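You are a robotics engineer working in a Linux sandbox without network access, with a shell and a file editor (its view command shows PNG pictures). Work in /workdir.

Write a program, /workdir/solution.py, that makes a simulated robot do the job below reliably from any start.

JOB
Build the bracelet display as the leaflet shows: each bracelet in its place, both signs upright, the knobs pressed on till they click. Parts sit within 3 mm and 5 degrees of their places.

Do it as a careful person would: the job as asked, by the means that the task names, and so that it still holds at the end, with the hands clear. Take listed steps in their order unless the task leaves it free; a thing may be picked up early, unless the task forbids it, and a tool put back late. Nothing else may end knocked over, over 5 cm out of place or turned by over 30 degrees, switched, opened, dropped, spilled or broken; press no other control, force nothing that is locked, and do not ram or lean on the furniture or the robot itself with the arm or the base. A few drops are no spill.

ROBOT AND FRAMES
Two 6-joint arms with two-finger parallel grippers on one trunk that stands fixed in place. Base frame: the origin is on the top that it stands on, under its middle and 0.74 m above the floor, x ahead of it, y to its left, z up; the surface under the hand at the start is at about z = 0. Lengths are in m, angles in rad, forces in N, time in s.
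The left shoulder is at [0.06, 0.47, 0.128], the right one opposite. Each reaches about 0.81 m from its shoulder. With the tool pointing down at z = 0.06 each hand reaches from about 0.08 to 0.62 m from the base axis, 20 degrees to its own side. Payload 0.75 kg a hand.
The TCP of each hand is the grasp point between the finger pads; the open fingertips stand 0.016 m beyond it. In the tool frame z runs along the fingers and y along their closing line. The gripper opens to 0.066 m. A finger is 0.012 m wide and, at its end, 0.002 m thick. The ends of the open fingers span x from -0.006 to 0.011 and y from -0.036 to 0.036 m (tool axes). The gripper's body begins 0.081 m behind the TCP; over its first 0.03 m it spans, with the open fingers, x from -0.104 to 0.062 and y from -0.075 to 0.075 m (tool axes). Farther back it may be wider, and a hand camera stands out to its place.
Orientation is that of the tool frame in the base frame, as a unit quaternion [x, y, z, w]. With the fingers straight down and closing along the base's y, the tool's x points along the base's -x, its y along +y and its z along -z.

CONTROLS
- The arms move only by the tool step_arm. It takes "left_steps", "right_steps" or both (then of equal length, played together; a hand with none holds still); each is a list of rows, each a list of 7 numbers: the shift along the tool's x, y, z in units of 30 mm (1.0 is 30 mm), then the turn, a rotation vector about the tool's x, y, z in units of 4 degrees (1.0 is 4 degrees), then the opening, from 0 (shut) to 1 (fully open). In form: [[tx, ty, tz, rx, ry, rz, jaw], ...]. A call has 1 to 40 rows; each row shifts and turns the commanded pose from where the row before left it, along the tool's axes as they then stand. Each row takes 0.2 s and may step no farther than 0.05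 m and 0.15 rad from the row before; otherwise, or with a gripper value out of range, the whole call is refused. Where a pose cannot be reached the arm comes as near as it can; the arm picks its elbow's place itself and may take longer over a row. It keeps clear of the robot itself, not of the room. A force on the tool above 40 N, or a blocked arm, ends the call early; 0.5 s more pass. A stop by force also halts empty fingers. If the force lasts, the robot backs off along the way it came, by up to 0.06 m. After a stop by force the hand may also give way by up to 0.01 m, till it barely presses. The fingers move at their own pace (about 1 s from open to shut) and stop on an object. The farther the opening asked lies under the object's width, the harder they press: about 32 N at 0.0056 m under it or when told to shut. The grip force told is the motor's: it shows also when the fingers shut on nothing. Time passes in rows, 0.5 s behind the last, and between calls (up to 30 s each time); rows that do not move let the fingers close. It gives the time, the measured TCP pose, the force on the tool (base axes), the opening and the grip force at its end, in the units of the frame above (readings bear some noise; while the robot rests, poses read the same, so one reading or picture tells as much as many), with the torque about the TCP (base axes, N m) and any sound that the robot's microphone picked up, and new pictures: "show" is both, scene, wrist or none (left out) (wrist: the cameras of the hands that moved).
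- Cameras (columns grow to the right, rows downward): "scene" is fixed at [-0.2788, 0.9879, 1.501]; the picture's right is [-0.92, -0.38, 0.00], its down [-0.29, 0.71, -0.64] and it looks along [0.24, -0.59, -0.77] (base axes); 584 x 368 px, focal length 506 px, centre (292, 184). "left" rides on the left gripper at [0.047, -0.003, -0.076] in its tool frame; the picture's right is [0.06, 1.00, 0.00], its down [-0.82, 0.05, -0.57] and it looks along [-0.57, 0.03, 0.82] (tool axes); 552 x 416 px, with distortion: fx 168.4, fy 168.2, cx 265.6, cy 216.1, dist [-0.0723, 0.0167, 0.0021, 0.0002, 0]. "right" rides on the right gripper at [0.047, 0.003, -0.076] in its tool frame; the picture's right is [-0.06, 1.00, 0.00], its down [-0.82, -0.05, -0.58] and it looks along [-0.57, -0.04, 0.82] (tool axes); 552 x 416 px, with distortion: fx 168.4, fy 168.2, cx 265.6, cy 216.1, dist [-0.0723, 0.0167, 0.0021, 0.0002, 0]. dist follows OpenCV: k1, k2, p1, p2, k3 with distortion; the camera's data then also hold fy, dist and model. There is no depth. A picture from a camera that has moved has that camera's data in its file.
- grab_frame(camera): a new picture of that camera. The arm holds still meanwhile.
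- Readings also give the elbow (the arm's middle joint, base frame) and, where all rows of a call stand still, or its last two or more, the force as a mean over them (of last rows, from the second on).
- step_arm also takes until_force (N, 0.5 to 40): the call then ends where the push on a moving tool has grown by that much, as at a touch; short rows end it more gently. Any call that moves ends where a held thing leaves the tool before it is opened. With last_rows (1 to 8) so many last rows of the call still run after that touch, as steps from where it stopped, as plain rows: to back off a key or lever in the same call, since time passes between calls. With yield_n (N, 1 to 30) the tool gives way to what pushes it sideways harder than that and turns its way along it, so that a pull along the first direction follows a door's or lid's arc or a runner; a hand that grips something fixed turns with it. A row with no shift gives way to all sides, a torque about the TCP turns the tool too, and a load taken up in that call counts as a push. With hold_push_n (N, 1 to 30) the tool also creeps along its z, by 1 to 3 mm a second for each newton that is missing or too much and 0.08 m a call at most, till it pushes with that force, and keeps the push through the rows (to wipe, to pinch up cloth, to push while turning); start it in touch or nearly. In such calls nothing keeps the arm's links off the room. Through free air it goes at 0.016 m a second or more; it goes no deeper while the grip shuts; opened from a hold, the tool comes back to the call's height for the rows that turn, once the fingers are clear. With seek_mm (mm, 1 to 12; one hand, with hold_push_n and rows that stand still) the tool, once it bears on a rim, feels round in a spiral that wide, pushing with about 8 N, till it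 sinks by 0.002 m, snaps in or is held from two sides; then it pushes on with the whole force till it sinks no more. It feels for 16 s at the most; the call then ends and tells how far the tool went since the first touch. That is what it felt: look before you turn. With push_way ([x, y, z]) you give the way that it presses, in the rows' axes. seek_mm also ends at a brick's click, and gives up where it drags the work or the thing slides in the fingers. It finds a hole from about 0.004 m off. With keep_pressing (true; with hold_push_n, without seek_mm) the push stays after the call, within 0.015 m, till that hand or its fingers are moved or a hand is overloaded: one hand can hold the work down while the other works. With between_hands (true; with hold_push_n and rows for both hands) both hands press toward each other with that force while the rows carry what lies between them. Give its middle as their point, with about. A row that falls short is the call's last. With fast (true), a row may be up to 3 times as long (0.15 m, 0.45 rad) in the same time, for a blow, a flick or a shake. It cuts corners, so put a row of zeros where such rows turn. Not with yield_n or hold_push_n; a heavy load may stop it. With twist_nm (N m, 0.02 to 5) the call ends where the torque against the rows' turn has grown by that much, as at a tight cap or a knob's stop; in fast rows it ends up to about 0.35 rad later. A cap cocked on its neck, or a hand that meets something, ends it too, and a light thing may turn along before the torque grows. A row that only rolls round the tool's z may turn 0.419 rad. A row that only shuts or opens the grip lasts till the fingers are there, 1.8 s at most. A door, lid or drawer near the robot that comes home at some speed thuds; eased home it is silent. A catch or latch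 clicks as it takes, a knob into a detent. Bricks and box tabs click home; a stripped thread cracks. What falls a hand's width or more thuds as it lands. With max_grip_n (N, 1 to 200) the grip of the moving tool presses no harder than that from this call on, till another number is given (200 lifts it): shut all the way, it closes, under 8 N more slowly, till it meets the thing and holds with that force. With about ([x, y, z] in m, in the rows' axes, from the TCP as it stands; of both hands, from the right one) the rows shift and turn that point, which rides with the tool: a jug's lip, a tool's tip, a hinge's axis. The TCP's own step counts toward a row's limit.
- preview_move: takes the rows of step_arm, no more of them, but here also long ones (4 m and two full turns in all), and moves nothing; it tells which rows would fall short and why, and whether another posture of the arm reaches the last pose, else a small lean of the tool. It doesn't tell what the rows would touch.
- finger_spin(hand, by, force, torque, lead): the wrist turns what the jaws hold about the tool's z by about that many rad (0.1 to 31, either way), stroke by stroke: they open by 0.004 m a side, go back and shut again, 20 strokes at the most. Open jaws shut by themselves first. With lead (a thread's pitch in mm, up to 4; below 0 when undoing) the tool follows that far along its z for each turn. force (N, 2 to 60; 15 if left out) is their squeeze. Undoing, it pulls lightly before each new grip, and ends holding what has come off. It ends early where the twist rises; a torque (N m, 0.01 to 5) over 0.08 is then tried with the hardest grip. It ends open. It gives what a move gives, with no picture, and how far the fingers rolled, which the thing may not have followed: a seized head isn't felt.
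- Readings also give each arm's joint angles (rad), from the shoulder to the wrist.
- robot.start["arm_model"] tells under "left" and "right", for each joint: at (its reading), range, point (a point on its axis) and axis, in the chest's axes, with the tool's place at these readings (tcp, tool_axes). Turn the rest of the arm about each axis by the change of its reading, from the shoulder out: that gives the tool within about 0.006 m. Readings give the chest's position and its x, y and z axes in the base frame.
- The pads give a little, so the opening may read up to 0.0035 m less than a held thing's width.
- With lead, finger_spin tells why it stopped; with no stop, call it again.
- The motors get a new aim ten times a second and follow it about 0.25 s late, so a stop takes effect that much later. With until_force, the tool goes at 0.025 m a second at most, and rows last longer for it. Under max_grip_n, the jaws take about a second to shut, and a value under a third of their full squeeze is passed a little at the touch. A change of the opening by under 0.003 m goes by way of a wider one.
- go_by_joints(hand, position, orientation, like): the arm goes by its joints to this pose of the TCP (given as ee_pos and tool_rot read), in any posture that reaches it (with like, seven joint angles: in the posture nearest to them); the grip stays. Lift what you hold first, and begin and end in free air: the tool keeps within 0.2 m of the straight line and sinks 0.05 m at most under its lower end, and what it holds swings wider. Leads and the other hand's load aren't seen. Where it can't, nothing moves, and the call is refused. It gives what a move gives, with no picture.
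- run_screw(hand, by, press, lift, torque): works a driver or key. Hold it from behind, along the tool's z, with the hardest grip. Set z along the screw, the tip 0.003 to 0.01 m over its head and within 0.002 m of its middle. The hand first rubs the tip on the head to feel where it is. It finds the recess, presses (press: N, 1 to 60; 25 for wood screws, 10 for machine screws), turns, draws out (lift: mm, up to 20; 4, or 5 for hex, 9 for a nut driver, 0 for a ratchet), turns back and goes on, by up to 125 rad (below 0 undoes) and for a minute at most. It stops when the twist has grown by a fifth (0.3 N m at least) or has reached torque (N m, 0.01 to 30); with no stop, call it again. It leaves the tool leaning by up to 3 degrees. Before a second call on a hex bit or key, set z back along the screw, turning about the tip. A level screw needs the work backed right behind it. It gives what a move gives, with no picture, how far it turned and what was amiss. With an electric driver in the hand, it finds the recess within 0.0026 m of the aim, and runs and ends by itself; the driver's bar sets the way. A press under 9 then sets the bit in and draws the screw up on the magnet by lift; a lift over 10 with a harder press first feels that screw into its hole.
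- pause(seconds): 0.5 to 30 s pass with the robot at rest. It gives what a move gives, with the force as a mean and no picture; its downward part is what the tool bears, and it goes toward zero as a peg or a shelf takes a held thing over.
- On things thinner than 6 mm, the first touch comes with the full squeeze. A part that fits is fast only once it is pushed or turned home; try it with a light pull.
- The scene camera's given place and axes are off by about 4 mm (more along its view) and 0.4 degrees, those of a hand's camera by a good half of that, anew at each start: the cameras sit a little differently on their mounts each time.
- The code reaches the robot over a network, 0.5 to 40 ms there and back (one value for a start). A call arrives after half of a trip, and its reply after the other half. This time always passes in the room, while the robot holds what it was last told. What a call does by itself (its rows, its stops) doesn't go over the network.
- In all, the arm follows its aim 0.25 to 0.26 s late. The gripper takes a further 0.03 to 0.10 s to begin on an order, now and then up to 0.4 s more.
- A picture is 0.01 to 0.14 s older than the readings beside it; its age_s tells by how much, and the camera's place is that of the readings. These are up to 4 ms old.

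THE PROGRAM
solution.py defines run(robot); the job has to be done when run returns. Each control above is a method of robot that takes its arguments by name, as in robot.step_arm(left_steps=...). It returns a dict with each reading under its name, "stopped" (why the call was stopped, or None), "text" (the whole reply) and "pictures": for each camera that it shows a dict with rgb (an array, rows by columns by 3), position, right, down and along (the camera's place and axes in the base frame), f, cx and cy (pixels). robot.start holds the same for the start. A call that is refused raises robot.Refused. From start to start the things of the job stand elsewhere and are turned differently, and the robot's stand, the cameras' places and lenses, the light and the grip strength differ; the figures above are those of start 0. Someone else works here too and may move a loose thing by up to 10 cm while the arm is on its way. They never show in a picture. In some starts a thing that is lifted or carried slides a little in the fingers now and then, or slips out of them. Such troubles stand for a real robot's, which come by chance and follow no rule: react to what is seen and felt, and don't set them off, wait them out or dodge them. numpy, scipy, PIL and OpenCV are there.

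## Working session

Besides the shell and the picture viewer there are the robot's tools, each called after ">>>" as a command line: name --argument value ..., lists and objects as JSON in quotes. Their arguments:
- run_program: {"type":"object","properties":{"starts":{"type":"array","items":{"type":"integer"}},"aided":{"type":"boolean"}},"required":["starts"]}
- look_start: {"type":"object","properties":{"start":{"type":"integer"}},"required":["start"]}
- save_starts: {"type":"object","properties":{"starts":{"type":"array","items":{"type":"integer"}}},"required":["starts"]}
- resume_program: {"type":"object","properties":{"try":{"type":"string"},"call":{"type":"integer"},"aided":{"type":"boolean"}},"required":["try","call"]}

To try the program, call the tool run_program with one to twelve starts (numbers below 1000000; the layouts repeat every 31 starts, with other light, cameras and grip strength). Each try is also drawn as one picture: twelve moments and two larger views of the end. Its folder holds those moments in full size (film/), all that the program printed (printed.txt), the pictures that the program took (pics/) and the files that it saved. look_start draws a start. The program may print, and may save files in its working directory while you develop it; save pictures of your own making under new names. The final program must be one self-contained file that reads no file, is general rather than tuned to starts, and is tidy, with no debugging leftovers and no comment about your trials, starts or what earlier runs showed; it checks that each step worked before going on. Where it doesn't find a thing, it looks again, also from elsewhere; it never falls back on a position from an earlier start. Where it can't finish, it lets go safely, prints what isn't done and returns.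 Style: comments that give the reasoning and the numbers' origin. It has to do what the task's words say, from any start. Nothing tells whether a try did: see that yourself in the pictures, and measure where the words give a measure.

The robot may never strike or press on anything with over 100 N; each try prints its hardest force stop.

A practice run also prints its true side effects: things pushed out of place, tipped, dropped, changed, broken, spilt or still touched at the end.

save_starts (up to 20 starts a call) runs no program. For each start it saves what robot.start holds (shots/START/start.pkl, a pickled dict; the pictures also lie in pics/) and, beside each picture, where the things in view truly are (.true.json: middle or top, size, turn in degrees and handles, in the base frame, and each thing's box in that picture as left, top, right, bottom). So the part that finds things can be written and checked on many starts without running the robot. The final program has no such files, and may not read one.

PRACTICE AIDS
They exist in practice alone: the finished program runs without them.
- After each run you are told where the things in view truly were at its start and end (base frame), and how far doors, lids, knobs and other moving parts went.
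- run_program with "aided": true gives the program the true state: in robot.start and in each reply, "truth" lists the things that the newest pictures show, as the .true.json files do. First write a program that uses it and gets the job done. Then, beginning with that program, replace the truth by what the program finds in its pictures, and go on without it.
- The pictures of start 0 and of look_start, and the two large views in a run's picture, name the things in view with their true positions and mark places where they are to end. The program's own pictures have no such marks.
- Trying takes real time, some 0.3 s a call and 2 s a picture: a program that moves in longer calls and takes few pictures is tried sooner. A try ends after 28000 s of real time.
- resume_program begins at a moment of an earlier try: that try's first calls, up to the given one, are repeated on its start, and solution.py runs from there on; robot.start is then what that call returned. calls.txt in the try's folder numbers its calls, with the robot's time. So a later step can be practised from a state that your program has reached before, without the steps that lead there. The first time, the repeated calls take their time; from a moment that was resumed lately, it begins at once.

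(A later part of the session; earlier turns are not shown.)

```bash
cd /workdir; cat src/60_eyes.py; cat dev/main.py
```

```text
# ------------------------------------------------------------------ finding the things

class Eyes:
    """Looks with the hand cameras, and keeps the world up to date."""

    SURVEY = [(0.34, 0), (0.16, -12), (0.47, 12)]    # x and lean of the hand: together they show the arm's half of the table
    ASIDE = [0, 0.07, -0.07]                         # each further survey is made from elsewhere
    # Bearing, lean and spin for calibrating: they differ in every joint, and are mirrored for the left arm. The last four are spares.
    POSTURES = [(0, 10, 70), (-30, 45, -140), (30, 45, -70), (70, 45, -70), (0, -10, 0), (30, 45, 140), (-70, 45, 70),
                (-30, 25, 0), (0, 45, 0), (45, 20, 0), (0, 25, -70)]

    def __init__(self, robot):
        self.robot = robot
        self.arms = [Arm(robot, "right"), Arm(robot, "left")]
        self.world, self.calibration = World(self.arms), Calibration(self.arms)
        self.base, self.leaflet, self.holder, self.parts = Base("base"), Leaflet("leaflet"), Holder("sign holder"), parts_in_order()
        self.world.things = [self.base, self.leaflet, self.holder] + self.parts

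    def travel(self, arm, pose):
        """Through free air to the pose."""
        joints, room = arm.solve(pose)
        if room < -0.05:
            raise Interrupted("a pose is out of reach")
        arm.parked = False
        arm.anchor()
        arm.follow(self.world.route(arm, joints), still=1)

    def clear_way(self, arm=None):
        """Every other arm goes aside, and is high enough there to be clear of all that stands on the table."""
        for other in self.arms:
            if other is not arm and not other.parked:
                self.travel(other, hand_pose([0.26, 0.45 * np.sign(other.shoulder[1]), 0.26]))
                other.parked = True

    def look_from(self, arm, pose):
        """A list with the picture from this pose; an empty one if the arm can't get there."""
        if pose is None:
            return []
        try:
            self.clear_way(arm)
            self.travel(arm, pose)
        except Interrupted:
            return []
        return [arm.look()]

    @staticmethod
    def bearing(arm, point):
        return np.arctan2(*(point - arm.shoulder)[1::-1])

    def vantage(self, arm, point, bearings, lean, spins, lowest=0.115, shown=None):
        """The best pose near this one from which the camera looks at the point; angles in degrees, and the bearing counts from
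        the shoulder's. The fingertips stay above the lowest height: that of the tallest loose part, wherever that may be.
        shown: points that nothing may hide."""
        off, bearing, spin, farther = (a.ravel() for a in np.meshgrid([0, 10, -10, 20, -20], bearings, spins, np.arange(0, 0.1, 0.03)))
        distance = 0.1 + farther + max(lowest - point[2], 0.04)
        # The camera sits 76 mm behind the TCP, and 47 mm aside.
        poses = (flat(*point[:2], bearing * DEG + self.bearing(arm, point), point[2]) @ turn(1, np.pi - (lean + off) * DEG)
                 @ turn(2, spin * DEG) @ shift(-40 * MM, 0, 76 * MM - distance))
        costs = (self.world.cost(arm, poses, arm.opening, [arm.part])
                 + np.abs(off) / 20 + np.abs(bearing - bearing[0]) / 100 + np.abs(spin - spin[0]) / 200 + 10 * farther)
        costs[apply(poses, TIP)[:, 2] < lowest] = np.inf
        if shown is not None:
            costs[self.world.hides(shown, apply(poses, arm.mount[:3, 3]))] = np.inf
        return poses[costs.argmin()] if costs.min() < 4 else None

    def survey(self, arm, aside):
        """Pictures of the arm's half of the table, from 0.24 m up."""
        y = (-0.29 if arm.side == "right" else 0.16) + aside
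        for x, lean in self.SURVEY:
            yield from self.look_from(arm, hand_pose([x, y, 0.24], 0, lean * DEG))

    def find(self, thing, views, low=WORK_AREA[0], high=WORK_AREA[1]):
        """Search the pictures for a thing on the table."""
        others = [other for other in self.world.known(thing) if not (thing is self.base and other.mounted or
                                                                     thing is self.holder and isinstance(other, Sign))]
        levels = [0] + [22 * MM] * (isinstance(thing, Part) and thing.taken_from is not None)      # it may have fallen on the base
        places = [place for level in levels if views for stencils, yaws in thing.patterns()
                  for place in search(views, thing.paint, stencils, yaws, low, high, others, level=level)
                  if not level or self.base.solids[0].distance(self.base.pose, place[1][:3, 3] - 10 * MM * UP) < 0]
        found = []
        for score, place in places:
            near = [view for view in views if view.shows(view.project(apply(place, lathe([(15, 10)], 6)))).any()]
            near = sorted(near, key=lambda view: np.linalg.norm(view.pose[:3, 3] - place[:3, 3]))[:3]
            taken = any(solid.distance(other.pose, place[:3, 3] + 5 * MM * UP) < 0 for other in others for solid in other.solids)
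            if near and not taken and score > max(0.3, 0.7 * max(score for score, _ in places)):
                pose, support = thing.recognise(near, place, others)
                found += [(support + 0.3 * score, pose)] * int(support > 0.5)
        if found:
            self.locate(thing, max(found, key=lambda item: item[0])[1])
        return bool(found)

    def locate(self, thing, pose):
        """Note the thing's pose, and that of the parts which stand on it."""
        for part in self.parts:
            if thing is self.base and part.mounted:
                part.pose = pose @ part.place
            elif thing is self.base and part.pose is not None and part.on_base():
                part.pose = pose @ inverse(thing.pose) @ part.pose
            elif thing is self.holder and isinstance(part, Sign) and not part.mounted:
                part.pose = pose @ Holder.SLOTS[part.name]
        thing.pose = pose

    def look_around(self, thing, arm, lowest=0.115):
        """Look for the thing round the spot where it was last seen; it is moved by 10 cm at most, or has fallen there."""
        spot, views = thing.last_seen, []
        for bearing, lean in ((0, 10), (60, 25), (-60, 25)):
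            new = self.look_from(arm, self.vantage(arm, spot, bearing, lean, [0, 45, -45], lowest))
            views += new
            if new and len(views) > 1 and self.find(thing, views, spot[:2] - 0.15, spot[:2] + 0.15):
                return True
        return False

    def look_for(self, thing):
        """Look for a thing that isn't where it was: round that spot with either arm, then all over the table."""
        if thing.last_seen is not None:
            for arm in sorted(self.arms, key=lambda arm: np.linalg.norm(arm.shoulder - thing.last_seen)):
                if self.look_around(thing, arm):
                    return True
        return any(self.find(thing, [view for arm in self.arms for view in self.survey(arm, aside)]) for aside in self.ASIDE[::-1])

    def calibrate(self, arm, view):
        """Use this picture of the base to calibrate the arm."""
        def best(guesses):
            return max((Fit(self.base, guess, [view], FREE, 16) for guess in guesses), key=lambda fit: fit.support)

        fit = None if self.base.pose is None else best([self.base.pose])
        if fit is None or fit.support < 0.7:
            fit = best([guess for _, place in search([view], WALNUT, Base.stencils, Base.yaws, *WORK_AREA, count=2)
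                        for guess in self.base.guesses(place)])
        if fit.support < 0.7 or fit.shown < 80:
            return False
        # An arm that isn't calibrated yet sees the base up to 4 cm off; beyond that it has been moved.
        allowed = 0.02 if self.calibration.pictures(arm) else 0.045
        if self.base.pose is None or np.linalg.norm((fit.pose - self.base.pose)[:2, 3]) > allowed:
            self.calibration.places.append(np.r_[fit.pose[:2, 3], heading(fit.pose)])
        self.calibration.see_base(view, fit, len(self.calibration.places) - 1)
        self.calibration.solve()
        self.base.pose = self.calibration.base()
        return True

    def begin(self):
        """Calibrate both arms, and find the things."""
        views = []
        for arm in self.arms:
            self.calibration.see_fingers(View(self.robot.start["pictures"][arm.side], arm))
        for arm in self.arms:
            for aside in self.ASIDE:
                for view in self.survey(arm, aside):
                    views.append(view)
                    if not self.calibration.pictures(arm):
                        self.calibrate(arm, view)
                if self.base.pose is not None:
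                    break
            else:
                raise Interrupted("the base is not to be found")
            if self.leaflet.pose is None:
                self.find(self.leaflet, [view.update() for view in views])
            for bearing, lean, spin in self.POSTURES:
                if self.calibration.pictures(arm) < 8:
                    pose = self.vantage(arm, self.base.pose[:3, 3] + 0.02 * UP, arm.sign[0] * bearing, lean, [arm.sign[0] * spin], 0.14)
                    for view in self.look_from(arm, pose):
                        self.calibrate(arm, view)
            if self.calibration.pictures(arm) < 3:
                raise Interrupted(f"the {arm.side} hand's camera doesn't get to see the base")
            self.calibration.review(self.base)
            self.base.pose = self.calibration.base()
        views = [view.update() for view in views]
        for thing in sorted(self.world.things[1:], key=lambda thing: isinstance(thing, (Bracelet, Knob))):      # the large ones first
            if not isinstance(thing, Sign):
                self.find(thing, views)
        self.world.carve(views)

# dev harness: logging by wrapping, checkpoints, truth comparison, overlays
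RESUME = None
STOP = 99
SKIP = ()
_st = {'k': 0, 'n0': 0}
_print = print
def print(*a): say('!!', *a)
def _v(x): return '[' + ' '.join('%.1f' % v for v in np.ravel(x)) + ']'
def _d(d): return _v(d[:3] * 1e3) + _v(d[3:] / DEG)
def _overlay(what, thing, pose, views):
    k = _st['k'] = _st['k'] + 1; ims = []
    for view in views:
        im = cv2.resize(view.rgb[..., ::-1].copy(), None, fx=2, fy=2, interpolation=cv2.INTER_CUBIC)
        for pieces, _ in thing.faces:
            for p in view.outline(pieces, pose, view.hidden)[1]: cv2.circle(im, tuple(np.rint((p * 2 + .5) * 16).astype(int)), 12, (0, 255, 0), -1, cv2.LINE_AA, 4)
        ims.append(im)
    cv2.imwrite('o%03d_%s_%s.jpg' % (k, what, thing.name.split()[0]), np.hstack(ims), [1, 85])
    job = _st['job']
    _st['rb'].note('dev', what=what, thing=thing.name, pose=pose, k=k, n=len(views), side=view.arm.side, offsets=view.arm.offsets, mount=view.arm.mount,
                   things=[(t.pose, t.mounted) for t in job.world.things], held=view.arm.held)
    return k
def _truth(thing, pose):
    t = _st['rb'].truth; b = [x for x in t if x['name'] == 'display base']
    if b: _st['b'] = b[0]
    ts = [x for x in t if x['name'] == thing.name]
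    if not ts or 'b' not in _st: return ''
    b = _st['b']; M = _st['job'].base.pose @ inverse(flat(b['centre'][0], b['centre'][1], (b['yaw'] + 90) * DEG))
    h = np.vstack(thing.hull()); c = apply(pose, (h.min(0) + h.max(0)) / 2)
    x = min(ts, key=lambda x: np.linalg.norm(apply(M, np.array(x['centre'])) - c))
    yaw = wrap(heading(M) + x['yaw'] * DEG - heading(pose))
    return ' T%s' % _v((apply(M, np.array(x['centre'])) - c) * 1e3) + ('' if isinstance(thing, (Roll, Knob)) else 'y%.0f' % ((yaw if isinstance(thing, Bracelet) else wrap(2 * yaw) / 2) / DEG)) + ('t%d' % x['tilt'] if x['tilt'] else '')
def _wrap(cls, name):
    def deco(f):
        old = getattr(cls, name) if cls else globals()[name]
        new = lambda *a, **k: f(old, *a, **k)
        setattr(cls, name, new) if cls else globals().__setitem__(name, new)
    return deco
def _measure(old, self, views, pose, others, reach, spreads=None):
    p, s = old(self, views, pose, others, reach, spreads)
    if isinstance(self, Underside): self = _st["job"].parts[9]
    if spreads and not isinstance(self, Base) and not _st.get('quiet'):
        what = 'base' if isinstance(self, Base) else 'last' if spreads == [SNUG] else 'look'
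        k = _overlay(what, self, p, views)
        say(' %s#%d %.2f' % (what, k, s), _d(difference(p, pose)) + (_truth(self, p) if what == 'look' else ''))
    return p, s
_wrap(Thing, 'measure')(_measure); _wrap(Bracelet, 'measure')(_measure)
@_wrap(Job, 'see_base')
def _(old, job, views):
    b = job.base.pose; F = globals()['Fit']; fits = []
    globals()['Fit'] = lambda *a, **k: fits.append(F(*a, **k)) or fits[-1]
    try: r = old(job, views)
    finally: globals()['Fit'] = F
    k = _overlay('base', job.base, job.base.pose, views); d = difference(job.base.pose, flat(*b[:2, 3], heading(b)))
    say(' base#%d' % k, '/'.join('%.2f' % f.support for f in fits), _v(d[:3] * 1e3)); return r
def _held(old, self, view, held, others, lifted):
    _st['s'] = None; F = globals()['Fit']; fits = []
    globals()['Fit'] = lambda *a, **k: fits.append(F(*a, **k)) or fits[-1]
    try: p = old(self, view, held, others, lifted)
    finally: globals()['Fit'] = F
    k = _overlay('held', self, view.tool @ p, [view]); s = fits[0].support if fits else _st['s']
    near = np.linalg.norm((view.tool @ p - _st['job'].base.pose)[:2, 3]) < .09
    say(' held#%d' % k, '%.2f' % s if s else '', '' if lifted else 'w%.1f' % (view.opening * 1e3), _d(difference(p, held)) + (_truth(self, view.tool @ p) if near else '')); return p
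for _c in (Part, Bracelet, Knob): _wrap(_c, 'measure_held')(_held)
del _c
@_wrap(Braid, 'follow')
def _(old, *a):
    r = old(*a); _st['s'] = r[1]; return r
@_wrap(Arm, 'settle')
def _(old, *a, **k):
    e = old(*a, **k)
    if np.hypot(*e[:2]) > .7e-3 or abs(e[2]) > 1.5e-3: say(' settle', _v(e * 1e3))
    return e
@_wrap(Job, 'feel_down')
def _(old, job, arm, goal):
    hs = []; f = arm.follow
    def g(path, **k):
        f(path, **k); hs.append(('o' if len(path) > 1 else '') + '%.0f' % (job.height(arm, goal) * 1e3))
    arm.follow = g
    try: return old(job, arm, goal)
    finally: del arm.follow; say(' feel', *hs)
@_wrap(Job, 'release')
def _(old, job, move, goal):
    arm = move.arm; say(' release', _v((arm.tool() @ arm.held - goal)[:3, 3] * 1e3), *arm.heard); arm.heard.clear(); return old(job, move, goal)
@_wrap(None, 'plan')
def _(old, world, part, base):
    m = old(world, part, base)
    say('%s c%d %s g%d y%.0f l%.0f $%.1f %s' % (part.name.split()[0], _st['rb'].n + _st['n0'], m.arm.side[0], (part.grips + [m.grip]).index(m.grip), YAWS[m.index[0]] / DEG, m.grip.leans[m.index[1]], m.cost, '' if m.final else 'relay%s t%.0f' % (_v(m.goal[:2, 3] * 1e3), tilt(m.goal) / DEG))); return m
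@_wrap(Job, 'find')
def _(old, job, thing, *a, **k):
    r = old(job, thing, *a, **k)
    if _st.get('begun') or not r: say('!! find', thing.name, r and _v(thing.pose[:3, 3] * 1e3) + _truth(thing, thing.pose))
    return r
@_wrap(Job, 'begin')
def _(old, job):
    if not RESUME:
        _st['job'] = job; old(job)
        say('begin', [job.calibration.pictures(a) for a in job.arms], len(job.calibration.places))
    else:
        u = _pickle.Unpickler(open('%s/ck%02d.pkl' % RESUME[:2], 'rb')); u.persistent_load = lambda k: globals()[k]
        job.__dict__.update(u.load().__dict__); job.robot = rb = _st['rb']; _st['job'] = job; _st['n0'] = RESUME[2]; job.share_out = lambda: 0
        for a in job.arms: a.robot = rb; a.take(rb.start)
        for p, q in zip(job.parts, parts_in_order()):
            if not p.mounted: p.__dict__.update({k: v for k, v in q.__dict__.items() if k != 'pose'})
    _st['begun'] = True
_plain_mount = Job.mount
@_wrap(Job, 'mount')
def _(old, job, part):
    n = job.parts.index(part)
    if n >= STOP or n in SKIP or part.mounted: return
    checkpoint(job, _st['rb'], n); old(job, part)
DROP = ()
@_wrap(Job, 'deliver')
def _(old, job, move):
    arm, part = move.arm, move.arm.part; n = job.parts.index(part)
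    if n in DROP and not getattr(part, 'dropped', 0):      # fault injection: let go somewhere along the way
        part.dropped = 1; rng = np.random.default_rng(int(abs(job.base.pose[0, 3]) * 1e6) + n); send = arm.send
        def cut(rows, **k):
            del arm.send; i = int(rng.uniform(.1, .9) * len(rows)); jaw = min(1, (arm.opening + 12 * MM) / FULL_OPENING)
            with contextlib.suppress(Interrupted): send(rows[:i] + [r[:6] + [jaw] for r in rows[i:i + 3]])
            arm.lose_command(); arm.grip(0); say('!! DROP', part.name, i, len(rows), _v(arm.tool()[:3, 3] * 1e3)); raise Interrupted('injected drop')
        arm.send = cut
    return old(job, move)
FOOL = {}
@_wrap(Job, 'examine')
def _(old, job, part, move):
    how = part.times_fitted and FOOL.pop(job.parts.index(part), None)
    if how: say('!! FOOL', how)
    if how == 'lose': part.lose(); raise Interrupted('injected loss')
    if how == 'base': job.locate(job.base, shift(-.03, .04) @ job.base.pose); part.pose = job.base.pose @ part.place
    return old(job, part, move)
ERR = {}
@_wrap(Job, 'insert')
def _(old, job, move):
    e = _st.pop('err', 0); g = move.goal; move.goal = g @ shift(e * MM)
    try: return old(job, move)
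    finally: move.goal = g
@_wrap(Sign, 'measure')
def _(old, self, views, pose, *a):
    _st['quiet'] = True
    try: p, s = old(self, views, pose, *a)
    finally: _st['quiet'] = False
    return _measure(lambda *a: (p, s), self, views, pose, *a)
@_wrap(Sign, 'find_lettering')
def _(old, *a):
    r = old(*a); say(' letters %.2f %.0f %.1f' % (r[0], r[1] / DEG, r[2] / MM)); return r
@_wrap(Job, 'mount')
def _(old, job, part):
    old(job, part); n = job.parts.index(part)
    for e in ERR.get(n, []) if part.mounted else []:
        say('!! ERR', e); part.mounted = False; move = plan(job.world, part, job.base.pose)
        try:
            job.clear_way(move.arm); move.arm.grip(move.grip.opening); job.take(part, move); _st['err'] = e; job.carry(part, move)
            part.times_fitted = 1; job.examine(part, move)
        except Interrupted as t: print(t); job.recover(move)
        if not part.mounted: job.__class__.mount.plain(job, part)
    if n > 10 and n not in SKIP: say('!! RESULT', verdict(_st['rb'].truth).split(' pric')[-1])
LEAN = {}
def _tilt(part): return [(x['tilt'], x['foot_top_z']) for x in _st['rb'].truth if x['name'] == part.name]
def _extra(job, part, arm):
    point = part.pose[:3, 3]; along = wrap(heading(part.pose) - job.bearing(arm, point)) / DEG
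    for tag, b, lean in (('endA', along, 25), ('endB', along + 180, 25), ('top', None, 0)):
        bs = np.array([0, 45, -45, 90, -90]) if b is None else wrap(np.array([b]) * DEG) / DEG
        V = job.look_from(arm, job.vantage(arm, point + 0.02 * UP, bs, lean, [0, 45, -45, 90, -90, 135, -135, 180], 0.14))
        if V: say(' %s#%d' % (tag, _overlay(tag, part, part.pose, V)))
@_wrap(Job, 'mount')
def _(old, job, part):
    old(job, part); n = job.parts.index(part)
    for e in LEAN.get(n, []) if part.mounted else []:
        say('!! LEAN', e); part.mounted = False; move = plan(job.world, part, job.base.pose); arm = move.arm
        try:
            job.clear_way(arm); arm.grip(move.grip.opening); arm.command_known = False; job.take(part, move)
            goal = job.base.pose @ move.goal; leant = goal @ shift(z=4 * MM) @ turn(0, e * DEG) @ shift(z=-3.5 * MM)
            arm.follow(arm.line(leant @ inverse(arm.held), 2 * MM), still=1); job.release(move, goal)
            part.times_fitted = 1; job.examine(part, move); say('!! SEEN', part.name[:5], 'accepted' if part.mounted else 'refused', _tilt(part)); _extra(job, part, arm)
        except Interrupted as t: print(t); job.recover(move)
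        if not part.mounted: job.__class__.mount.plain(job, part); say('!! FIXED', _tilt(part))
Job.mount.plain = _plain_mount
def checkpoint(job, rb, n):
    keep = job.robot; job.robot = None; so = job.__dict__.pop('share_out', 0)
    for a in job.arms: a.robot = None; a.reply = None
    ev = job.calibration.evidence; job.calibration.evidence = {}
    with open('ck%02d.pkl' % n, 'wb') as f:
        p = _pickle.Pickler(f); names = {id(v): k for k, v in globals().items() if isinstance(v, type) and v.__module__ == __name__}
        p.persistent_id = lambda o: names.get(id(o)); p.dump(job)
    job.robot = keep; job.calibration.evidence = ev
    for a in job.arms: a.robot = keep
    say('CHECKPOINT', n, 'call', rb.n + _st['n0'], 't', rb.t, 'cpu %.0f' % _time.process_time())
@_wrap(None, 'run')
def _(old, robot):
    rb = _st['rb'] = Logged(robot)
    try: old(rb)
    finally:
        _st['t'] = rb.t; r = rb.grab_frame(camera='scene'); say('END t', _st.get('t'), 'cpu %.0f' % _time.process_time())

        say('VERDICT', verdict(rb.truth))
def verdict(t):
    b = [x for x in t if x['name'] == 'display base']
    if not b: return 'no truth'
    B = flat(b[0]['centre'][0], b[0]['centre'][1], (b[0]['yaw'] + 90) * DEG); out = []
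    for p in parts_in_order():
        G = B @ p.place; ts = [x for x in t if x['name'] == p.name]
        if not ts: out.append(p.name[:4] + '?'); continue
        x = min(ts, key=lambda x: np.linalg.norm(x['centre'][:2] - G[:2, 3]))
        c = np.array(x['centre']); yaw = x['yaw'] * DEG
        if isinstance(p, Bracelet): c[:2] -= 0.003 * np.array([np.cos(yaw), np.sin(yaw)])
        dy = wrap((yaw - heading(G)) * len(p.turns)) / len(p.turns) / DEG * (len(p.turns) < 24)
        out.append('%s %.1f/%.0f/%.0f/%d' % (p.name[:4], np.linalg.norm(c[:2] - G[:2, 3]) * 1e3, (x['foot_top_z'][0] - G[2, 3]) * 1e3, dy, x['tilt']))
    return ' '.join(out)
```

```bash
cd /workdir; ls -la runs/056_start282 | head -20; grep -n "" runs/056_start282/out.txt | cut -c1-220 | tail -70
```

```text
total 141804
drwxr-xr-x   4 agent agent    12288 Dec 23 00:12 .
drwxr-xr-x 258 agent agent    12288 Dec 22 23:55 ..
-rw-r--r--   1 agent agent    22917 Jan  1  1970 calls.txt
-rw-r--r--   1 agent agent   883362 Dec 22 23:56 ck00.pkl
-rw-r--r--   1 agent agent   883737 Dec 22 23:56 ck01.pkl
-rw-r--r--   1 agent agent   884059 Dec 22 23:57 ck02.pkl
-rw-r--r--   1 agent agent  1835432 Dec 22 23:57 ck03.pkl
-rw-r--r--   1 agent agent  2790216 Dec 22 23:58 ck04.pkl
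-rw-r--r--   1 agent agent  3747423 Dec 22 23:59 ck05.pkl
-rw-r--r--   1 agent agent  4705950 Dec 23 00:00 ck06.pkl
-rw-r--r--   1 agent agent  5664253 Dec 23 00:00 ck07.pkl
-rw-r--r--   1 agent agent  6626525 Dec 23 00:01 ck08.pkl
-rw-r--r--   1 agent agent  6627001 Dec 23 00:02 ck09.pkl
-rw-r--r--   1 agent agent  6627315 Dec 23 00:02 ck10.pkl
-rw-r--r--   1 agent agent  6627629 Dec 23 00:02 ck11.pkl
-rw-r--r--   1 agent agent  6642960 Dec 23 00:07 ck12.pkl
drwxr-xr-x   2 agent agent     4096 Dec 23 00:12 film
-rw-r--r--   1 agent agent  1686481 Jan  1  1970 film.png
-rw-r--r--   1 agent agent 67806527 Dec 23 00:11 log.pkl
250: held#157 0.90 w2.1 [0.3 -0.1 0.1][-0.1 0.7 -0.4] T[-0.1 0.2 -0.1]y-0
251: release [0.8 0.2 1.4]
252: base#158 0.70/0.77 [-0.2 -0.2 0.0]
253: letters 0.85 0 -0.5
254: look#159 0.85 [0.4 -0.4 -0.1][1.3 -6.2 0.3] T[-0.6 0.5 0.3]y-0t7
255:!! SEEN heade refused [(7, [0.11, 0.16])]
256: endA#160
257: endB#161
258: top#162
259:header c884 r g0 y180 l-12 $0.1 
260: base#163 0.75/0.73 [0.4 0.2 1.2]
261: letters 0.85 0 0.0
262: look#164 0.85 [-0.1 0.1 0.1][0.5 -0.7 -0.6] T[-0.1 0.6 0.2]y0t7
263: base#165 0.74 [-0.2 -0.4 -0.1]
264: held#166 0.88 w2.1 [-0.5 0.1 0.2][0.0 0.2 0.1] T[0.6 0.5 -0.3]y0t7
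265: base#167 0.81 [0.3 0.1 1.1]
266: feel 7 3
267: release [-0.8 5.2 2.1]
268: base#168 0.69/0.77 [-0.2 0.1 0.5]
269: letters 0.96 1 1.0
270: look#169 0.96 [0.2 1.0 -0.4][1.0 0.3 0.8] T[-1.3 1.0 0.4]y-1
271:!! FIXED [(0, [0.11, 0.16])]
272:!! LEAN 9
273:header c918 r g0 y180 l-12 $0.2 
274: base#170 0.80 [0.3 0.1 -0.1]
275: held#171 0.90 w1.7 [-0.7 0.1 0.1][-0.0 0.4 0.3] T[-1.1 1.2 0.3]y1
276: release [-0.1 0.2 1.3]
277: base#172 0.72/0.77 [-0.3 0.1 -0.2]
278: letters 0.88 1 0.0
279: look#173 0.88 [0.6 0.2 -0.2][0.0 6.9 0.2] T[-1.5 0.3 0.4]y-0t7
280:!! SEEN heade refused [(7, [0.11, 0.16])]
281: endA#174
282: endB#175
283: top#176
284:header c948 r g0 y180 l-12 $0.2 
285: base#177 0.72/0.85 [0.2 0.4 1.3]
286: letters 0.87 1 0.5
287: look#178 0.87 [-0.1 0.1 -0.2][0.3 -0.4 -0.1] T[-1.2 0.4 0.6]y-0t7
288: base#179 0.84 [0.0 -0.6 0.4]
289: held#180 0.75 w1.8 [0.2 0.1 0.1][0.0 0.1 0.1] T[-0.7 1.8 0.6]y-0t7
290: base#181 0.83 [0.5 -0.4 0.3]
291: feel 11 o10 5
292: release [0.4 5.6 3.6]
293: base#182 0.69/0.82 [-0.4 0.5 0.6]
294: letters 0.95 -5 5.5
295: look#183 0.95 [-0.4 7.7 3.1][5.7 -0.1 0.1] T[0.5 1.4 -0.1]y-0t5
296:header c999 r g0 y180 l-12 $0.2 
297: base#184 0.64/0.83 [-0.2 0.4 1.0]
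298: letters 0.94 -6 -2.0
299: look#185 0.93 [-0.2 0.1 0.8][1.1 -0.0 0.2] T[0.7 1.8 -0.8]y-0t5
300: base#186 0.84 [-0.2 -0.2 -0.5]
301: held#187 0.91 w2.0 [1.1 0.1 0.6][-0.1 0.3 0.1] T[-0.1 -0.3 -0.7]y0t5
302: release [0.3 2.2 4.3]
303: base#188 0.69/0.82 [0.1 -1.1 0.0]
304: letters 0.96 -5 0.5
305: look#189 0.96 [0.2 2.7 2.9][5.5 0.3 0.6] T[0.8 0.2 0.2]y-1t5
306:header c1025 r g0 y180 l-12 $0.1 
307: base#190 0.61/0.84 [0.1 0.5 -0.7]
308: letters 0.95 -6 -2.5
309: look#191 0.95 [-0.3 0.1 0.3][0.3 -0.2 0.0] T[1.1 0.3 -0.1]y-1t5
310: base#192 0.80 [-0.5 0.0 -0.4]
311: held#193 0.93 w1.7 [1.2 -0.2 0.5][-0.0 0.6 -0.2] T[0.1 -0.5 -0.0]y0t5
312: release [0.7 -3.0 1.9]
313: base#194 0.69/0.78 [-0.0 0.1 0.3]
314: letters 0.96 1 1.5
315: look#195 0.90 [0.5 1.3 -0.3][0.8 -0.1 0.7] T[-0.4 -0.4 0.3]y0
316:!! FIXED [(0, [0.11, 0.16])]
317:!! The display is built.
318:END t 1266.8 cpu 53
319:VERDICT disp 0.5/0/0/0 disp 0.6/0/0/0 purp 0.5/0/1/0 teal 1.2/0/-2/0 pink 2.0/0/1/0 yell 0.8/0/0/0 whit 1.3/0/0/0 grey 1.2/0/1/0 top  0.5/0/1/0 bras 0.5/0/0/0 bras 0.6/0/-0/0 pric 1.0/9/-1/90 head 0.5/0/1/0
```

```bash
cd /workdir; awk '/CHECKPOINT 11/,/CHECKPOINT 12/' runs/056_start282/out.txt | cut -c1-200; echo ======; awk '/CHECKPOINT 11/,0' runs/056_start275/out.txt | cut -c1-200 | head -120
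```

```text
CHECKPOINT 11 call 548 t 612.6 cpu 29
price c548 r g0 y90 l-24 $1.1 
 look#96 0.95 [-1.0 -0.7 -1.1][-0.0 -0.0 0.2] T[2.2 0.2 0.7]y0
 last#97 0.95 [0.2 0.2 -0.1][-0.0 0.0 -0.0]
 held#98 1.00 w49.1 [-0.3 -0.0 -0.1][-0.0 -0.1 0.1]
 base#99 0.73 [1.1 -0.4 -0.3]
 feel 8 6 o6 o4
 release [0.2 -0.4 1.3]
 base#100 0.89/0.75 [-1.2 -0.3 -0.3]
 letters 0.90 0 0.0
 look#101 0.90 [0.9 -0.4 -1.4][0.1 0.1 -0.1] T[-0.6 0.1 1.4]y1
!! RESULT  0.4/0/1/0 head 328.3/-100/18/0
!! LEAN 9
price c581 r g0 y270 l12 $0.1 
 base#102 1.00 [0.5 0.5 -0.6]
 held#103 0.61 w49.1 [0.2 0.3 -0.0][-0.1 -0.5 -0.2] T[-0.5 0.5 1.0]y1t1
 release [0.3 -1.6 1.0]
 base#104 0.84/0.98 [0.0 -0.4 -0.5]
 letters 0.92 0 0.5
 look#105 0.92 [0.1 -0.4 -0.4][0.0 -0.1 -0.1] T[0.2 0.1 0.4]y0
!! SEEN price accepted [(0, [0.022, 0.062])]
 endA#106
 endB#107
 top#108
!! LEAN -9
price c611 r g0 y90 l-12 $0.1 
 base#109 0.84 [0.0 0.1 -0.2]
 held#110 0.58 w48.7 [0.1 0.1 0.1][-0.0 -1.2 0.0] T[-0.3 0.2 0.5]y0
 release [0.5 -0.3 0.8]
 base#111 0.91/0.90 [0.6 -0.8 -0.2]
 letters 0.92 0 1.0
 look#112 0.92 [0.2 0.3 -0.8][-0.2 0.3 -0.2] T[-0.0 -0.7 0.7]y0
!! SEEN price accepted [(0, [0.022, 0.062])]
 endA#113
 endB#114
 top#115
!! LEAN 0
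price c638 r g0 y90 l-12 $0.1 
 base#116 0.81 [-0.6 1.0 -0.2]
 held#117 0.55 w48.9 [-0.1 0.1 0.0][-0.1 -1.0 0.3] T[0.5 0.0 0.6]y1t1
 release [0.1 0.6 0.3]
 base#118 0.87/0.88 [0.6 -0.4 -0.1]
 letters 0.92 0 2.0
 look#119 0.92 [-0.3 1.1 -0.7][-0.2 0.2 -0.2] T[0.4 -0.5 0.7]y1
!! SEEN price accepted [(0, [0.022, 0.062])]
 endA#120
 endB#121
 top#122
!! LEAN 9
price c665 r g0 y90 l-12 $0.1 
 base#123 0.83 [-0.6 0.4 -0.4]
 held#124 0.62 w49.0 [-2.4 0.0 -0.5][-0.0 -3.9 0.1] T[1.9 0.2 2.9]y1
 release [-3.2 0.3 -2.1]
 base#125 0.88/0.88 [0.5 -0.7 0.2]
 letters 0.85 0 2.0
 look#126 0.85 [-0.3 1.1 -0.1][-0.9 6.2 -0.5] T[0.4 -0.7 0.2]y1t6
!! SEEN price refused [(6, [0.022, 0.062])]
 endA#127
 endB#128
 top#129
price c687 r g0 y270 l12 $0.2 
 base#130 0.90/0.97 [-0.8 0.5 -0.4]
 letters 0.83 0 0.5
 look#131 0.83 [2.8 0.0 -0.5][0.7 -4.8 0.4] T[-0.7 -0.5 0.6]y0t6
 base#132 1.00 [0.1 -0.5 -0.6]
 held#133 0.71 w48.9 [-0.6 0.5 -0.1][-0.2 -0.7 -0.2] T[-1.2 -0.9 0.2]y-0t6
 base#134 1.00 [0.3 0.2 -0.4]
 feel 9 8 o8 o5
 release [3.1 2.6 5.2]
 base#135 0.89/0.98 [-0.2 0.2 -0.7]
 letters 0.82 -7 1.5
 look#136 0.82 [2.5 3.2 3.0][6.8 2.3 -0.2] T[-1.1 -0.2 0.1]y0t10
price c722 r g0 y270 l12 $0.1 
 base#137 0.85/0.97 [-0.0 0.1 -0.7]
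 letters 0.82 -6 -2.0
 look#138 0.82 [1.0 -0.3 -0.8][-0.8 -1.0 -0.4] T[-1.7 -0.2 0.9]y1t10
 base#139 1.00 [0.1 -0.3 -0.1]
 held#140 0.59 w48.7 [1.0 -0.0 -0.6][0.0 0.8 0.4] T[-1.0 -0.7 0.3]y1t10
 release [3.2 -0.7 5.5]
 base#141 0.87/0.97 [-0.2 0.1 -0.8]
 letters 0.82 0 0.0
 look#142 0.82 [3.0 -0.6 -0.2][-0.2 1.5 0.1] T[-0.2 -0.8 0.2]y-0t7
price c748 r g0 y270 l12 $0.1 
 base#143 0.90/0.97 [-0.1 -0.1 -0.5]
 letters 0.81 0 0.5
 look#144 0.81 [1.0 -0.1 -0.6][0.2 -0.8 0.0] T[-0.9 -0.7 0.8]y-0t7
 base#145 0.99 [0.3 0.4 -0.3]
 held#146 0.73 w48.8 [0.8 0.4 -0.5][-0.2 0.1 -0.2] T[-1.1 -0.2 0.2]y-0t7
 base#147 1.00 [-0.1 -0.3 -0.6]
 feel 9 8 o9 o8 o9 o8 o8 o3
 release [-3.9 1.4 -0.7]
 base#148 0.92/0.99 [0.0 0.1 -0.8]
 letters 0.78 -2 1.5
 look#149 0.56 [0.5 1.0 0.2][0.0 -0.0 -0.5] T[-1.2 -0.3 -9.2]y-0t90
!! FIXED [(90, [0.031, 0.034])]
CHECKPOINT 12 call 797 t 940.4 cpu 41
======
CHECKPOINT 11 call 501 t 584.9 cpu 27
price c501 r g0 y90 l-36 $10.0 relay[14.0 0.0] t0
 look#91 0.80 [-1.0 0.9 0.4][0.1 -0.0 0.1] T[3.7 -0.9 -1.1]y-0
 last#92 0.85 [0.1 -0.8 -0.2][0.0 -0.0 0.3]
 held#93 0.67 w48.7 [2.4 0.0 1.9][-0.1 1.5 -0.0]
 base#94 0.90 [0.3 -0.1 -0.7]
 feel 10 9 o9 o4
 release [1.8 0.3 0.5]
price c535 r g0 y90 l0 $2.5 
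 base#95 0.71/0.90 [-0.5 0.4 -0.7]
 letters 0.93 1 1.5
 look#96 0.72 [-0.1 0.3 -1.0][0.0 0.1 0.0] T[-1.0 0.5 1.0]y-0
 base#97 0.90 [0.0 -0.1 -0.5]
 held#98 0.46 w48.7 [-0.8 -0.0 0.0][0.0 -0.8 -0.0] T[-0.5 0.7 1.1]y-0
 base#99 0.80 [-3.2 -0.9 -2.4]
 feel 10 o9 9 o9 o6 2
 release [2.2 -0.2 1.4]
 base#100 0.73/0.83 [1.2 0.0 -2.0]
 letters 0.57 0 6.5
 look#101 0.57 [1.6 5.4 -0.5][0.2 0.6 0.0] T[-2.1 -5.5 0.5]y-0
!! RESULT  0.4/0/0/0 head 361.1/-100/24/0
!! LEAN 9
price c577 r g0 y90 l0 $3.2 
 base#102 0.82 [-1.5 0.1 -2.9]
 held#103 0.95 w49.1 [-1.9 -0.3 0.1][-0.1 -2.3 0.2] T[-2.8 -2.3 1.2]y0t2
 release [1.1 2.4 3.5]
 base#104 0.84/0.79 [3.4 1.5 -0.9]
 letters 0.50 0 0.5
 look#105 0.50 [0.2 0.1 -1.6][-0.3 -0.0 0.5] T[-1.6 -1.1 1.6]y-1
!! SEEN price accepted [(0, [0.022, 0.062])]
 endA#106
 endB#107
 top#108
!! LEAN -9
price c600 r g0 y90 l0 $4.2 
 base#109 0.68 [-0.6 0.3 -1.3]
 held#110 0.67 w48.7 [0.0 -0.1 -0.0][0.1 -1.3 -0.3] T[-1.2 -0.2 1.4]y-1
 release [0.5 -0.5 0.5]
 base#111 0.87/0.84 [-1.8 -1.4 -3.4]
 letters 0.78 2 0.0
 look#112 0.57 [1.6 -0.5 -1.2][0.5 6.9 0.1] T[-2.4 -0.3 1.3]y-0t7
!! SEEN price refused [(7, [0.022, 0.062])]
 endA#113
 endB#114
 top#115
price c633 r g0 y90 l0 $2.8 
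 base#116 0.72/0.76 [-1.4 -0.1 -4.0]
 letters 0.51 -1 7.5
 look#117 0.51 [1.0 6.4 -1.7][0.1 -0.4 0.1] T[-3.3 -6.7 3.0]y-0t7
 base#118 0.74 [2.1 0.5 -1.8]
 held#119 0.64 w48.9 [-3.6 0.0 0.1][-0.0 -0.3 0.1] T[-1.5 -1.1 3.6]y1t9
 base#120 0.81 [0.8 2.0 -2.5]
 feel 6 6 o6 o3
 release [1.7 0.1 2.9]
 base#121 0.74/0.85 [0.3 0.2 -2.6]
 letters 0.56 0 8.5
 look#122 0.56 [1.9 7.5 -0.7][0.1 0.6 0.2] T[-2.4 -6.3 0.7]y1
!! FIXED [(0, [0.022, 0.062])]
!! LEAN 0
price c678 r g0 y90 l0 $3.5 
 base#123 0.81 [-0.6 -0.2 -1.8]
!! the fingers are held up
price c689 r g0 y90 l0 $3.5 
 base#124 0.85/0.85 [0.5 -0.2 -2.9]
 letters 0.68 -1 -5.5
 look#125 0.68 [2.3 -6.2 -2.1][-0.4 -5.4 -0.2] T[-2.9 -0.3 2.8]y0
!! FIXED [(0, [0.022, 0.062])]
!! LEAN 9
price c695 r g0 y90 l12 $6.8 relay[14.0 0.0] t0
 base#126 0.76 [-2.2 0.2 -2.8]
 held#127 0.51 w49.0 [-0.1 0.2 0.1][-0.1 -0.4 0.1] T[-3.4 -0.3 2.9]y0
 release [5.6 -3.3 -0.3]
 base#128 0.22/0.22 [0.0 0.0 -2.8]
!! find base [353.2 -8.0 -0.1]
!! SEEN price refused [(90, [0.0, 0.003])]
 endB#129
 top#130
price c721 r g1 y180 l12 $8.5 
 base#131 0.80/0.88 [-0.7 -1.1 -0.3]
 letters 0.24 4 5.0
 look#132 0.24 [-1.2 -5.1 2.0][3.5 -1.8 0.4] T[88.6 -57.0 -130.3]y-28t90
!! price sign: it isn't where it was
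price c729 r g0 y270 l48 $4.0 
 base#133 0.85/0.79 [0.1 1.8 -0.1]
 letters 0.24 5 7.5
 look#134 0.24 [-4.0 -5.5 2.2][4.0 -3.0 0.0]
!! price sign: it isn't where it was
price c737 r g0 y270 l12 $1.5 
 base#135 0.88/0.74 [-5.8 0.9 -4.2]
 letters 0.22 -6 -12.0
 look#136 0.22 [5.6 8.2 2.4][-4.7 3.2 -0.1] T[32.1 -40.5 -42.3]y-28t90
!! price sign: it isn't where it was
!! find sign holder [189.5 -379.3 -2.1] T[-2.4 1.0 0.5]y0
price c757 r g0 y90 l-36 $5.5 
 letters 0.22 -10 12.0
 look#137 0.22 [7.6 -11.9 4.6][-11.1 2.4 0.3]
!! price sign: it isn't where it was
price c767 r g0 y270 l48 $5.4 
 base#138 0.84/0.76 [6.0 -1.0 -0.1]
 letters 0.24 4 6.5
 look#139 0.24 [-3.0 -4.2 1.7][3.2 -2.5 0.0]
!! price sign: it isn't where it was
price c775 r g0 y90 l-12 $1.5 
 base#140 0.90/0.88 [-0.1 -0.2 0.4]
 letters 0.19 -4 -12.0
 look#141 0.19 [3.5 7.4 1.6][-3.8 1.4 -0.3] T[34.7 -39.0 -41.9]y-28t90
!! price sign: it isn't where it was
!! find sign holder [189.5 -379.3 -1.9] T[3.6 -0.2 3.0]y-0
price c795 r g0 y90 l-36 $7.3 
 letters 0.23 -10 12.0
 look#142 0.23 [8.2 -12.1 4.7][-11.2 2.4 0.2]
!! price sign: it isn't where it was
price c805 r g1 y180 l12 $10.0 
 base#143 0.86/0.89 [0.1 -0.4 -0.4]
 letters 0.23 4 9.0
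 look#144 0.23 [-3.0 -8.1 2.0][3.4 -2.0 0.2] T[90.3 -53.8 -130.5]y-28t90
!! price sign: it isn't where it was
price c813 r g0 y270 l24 $2.0 
 base#145 0.87/0.80 [-0.4 0.4 -0.7]
 letters 0.24 -7 -11.5
```

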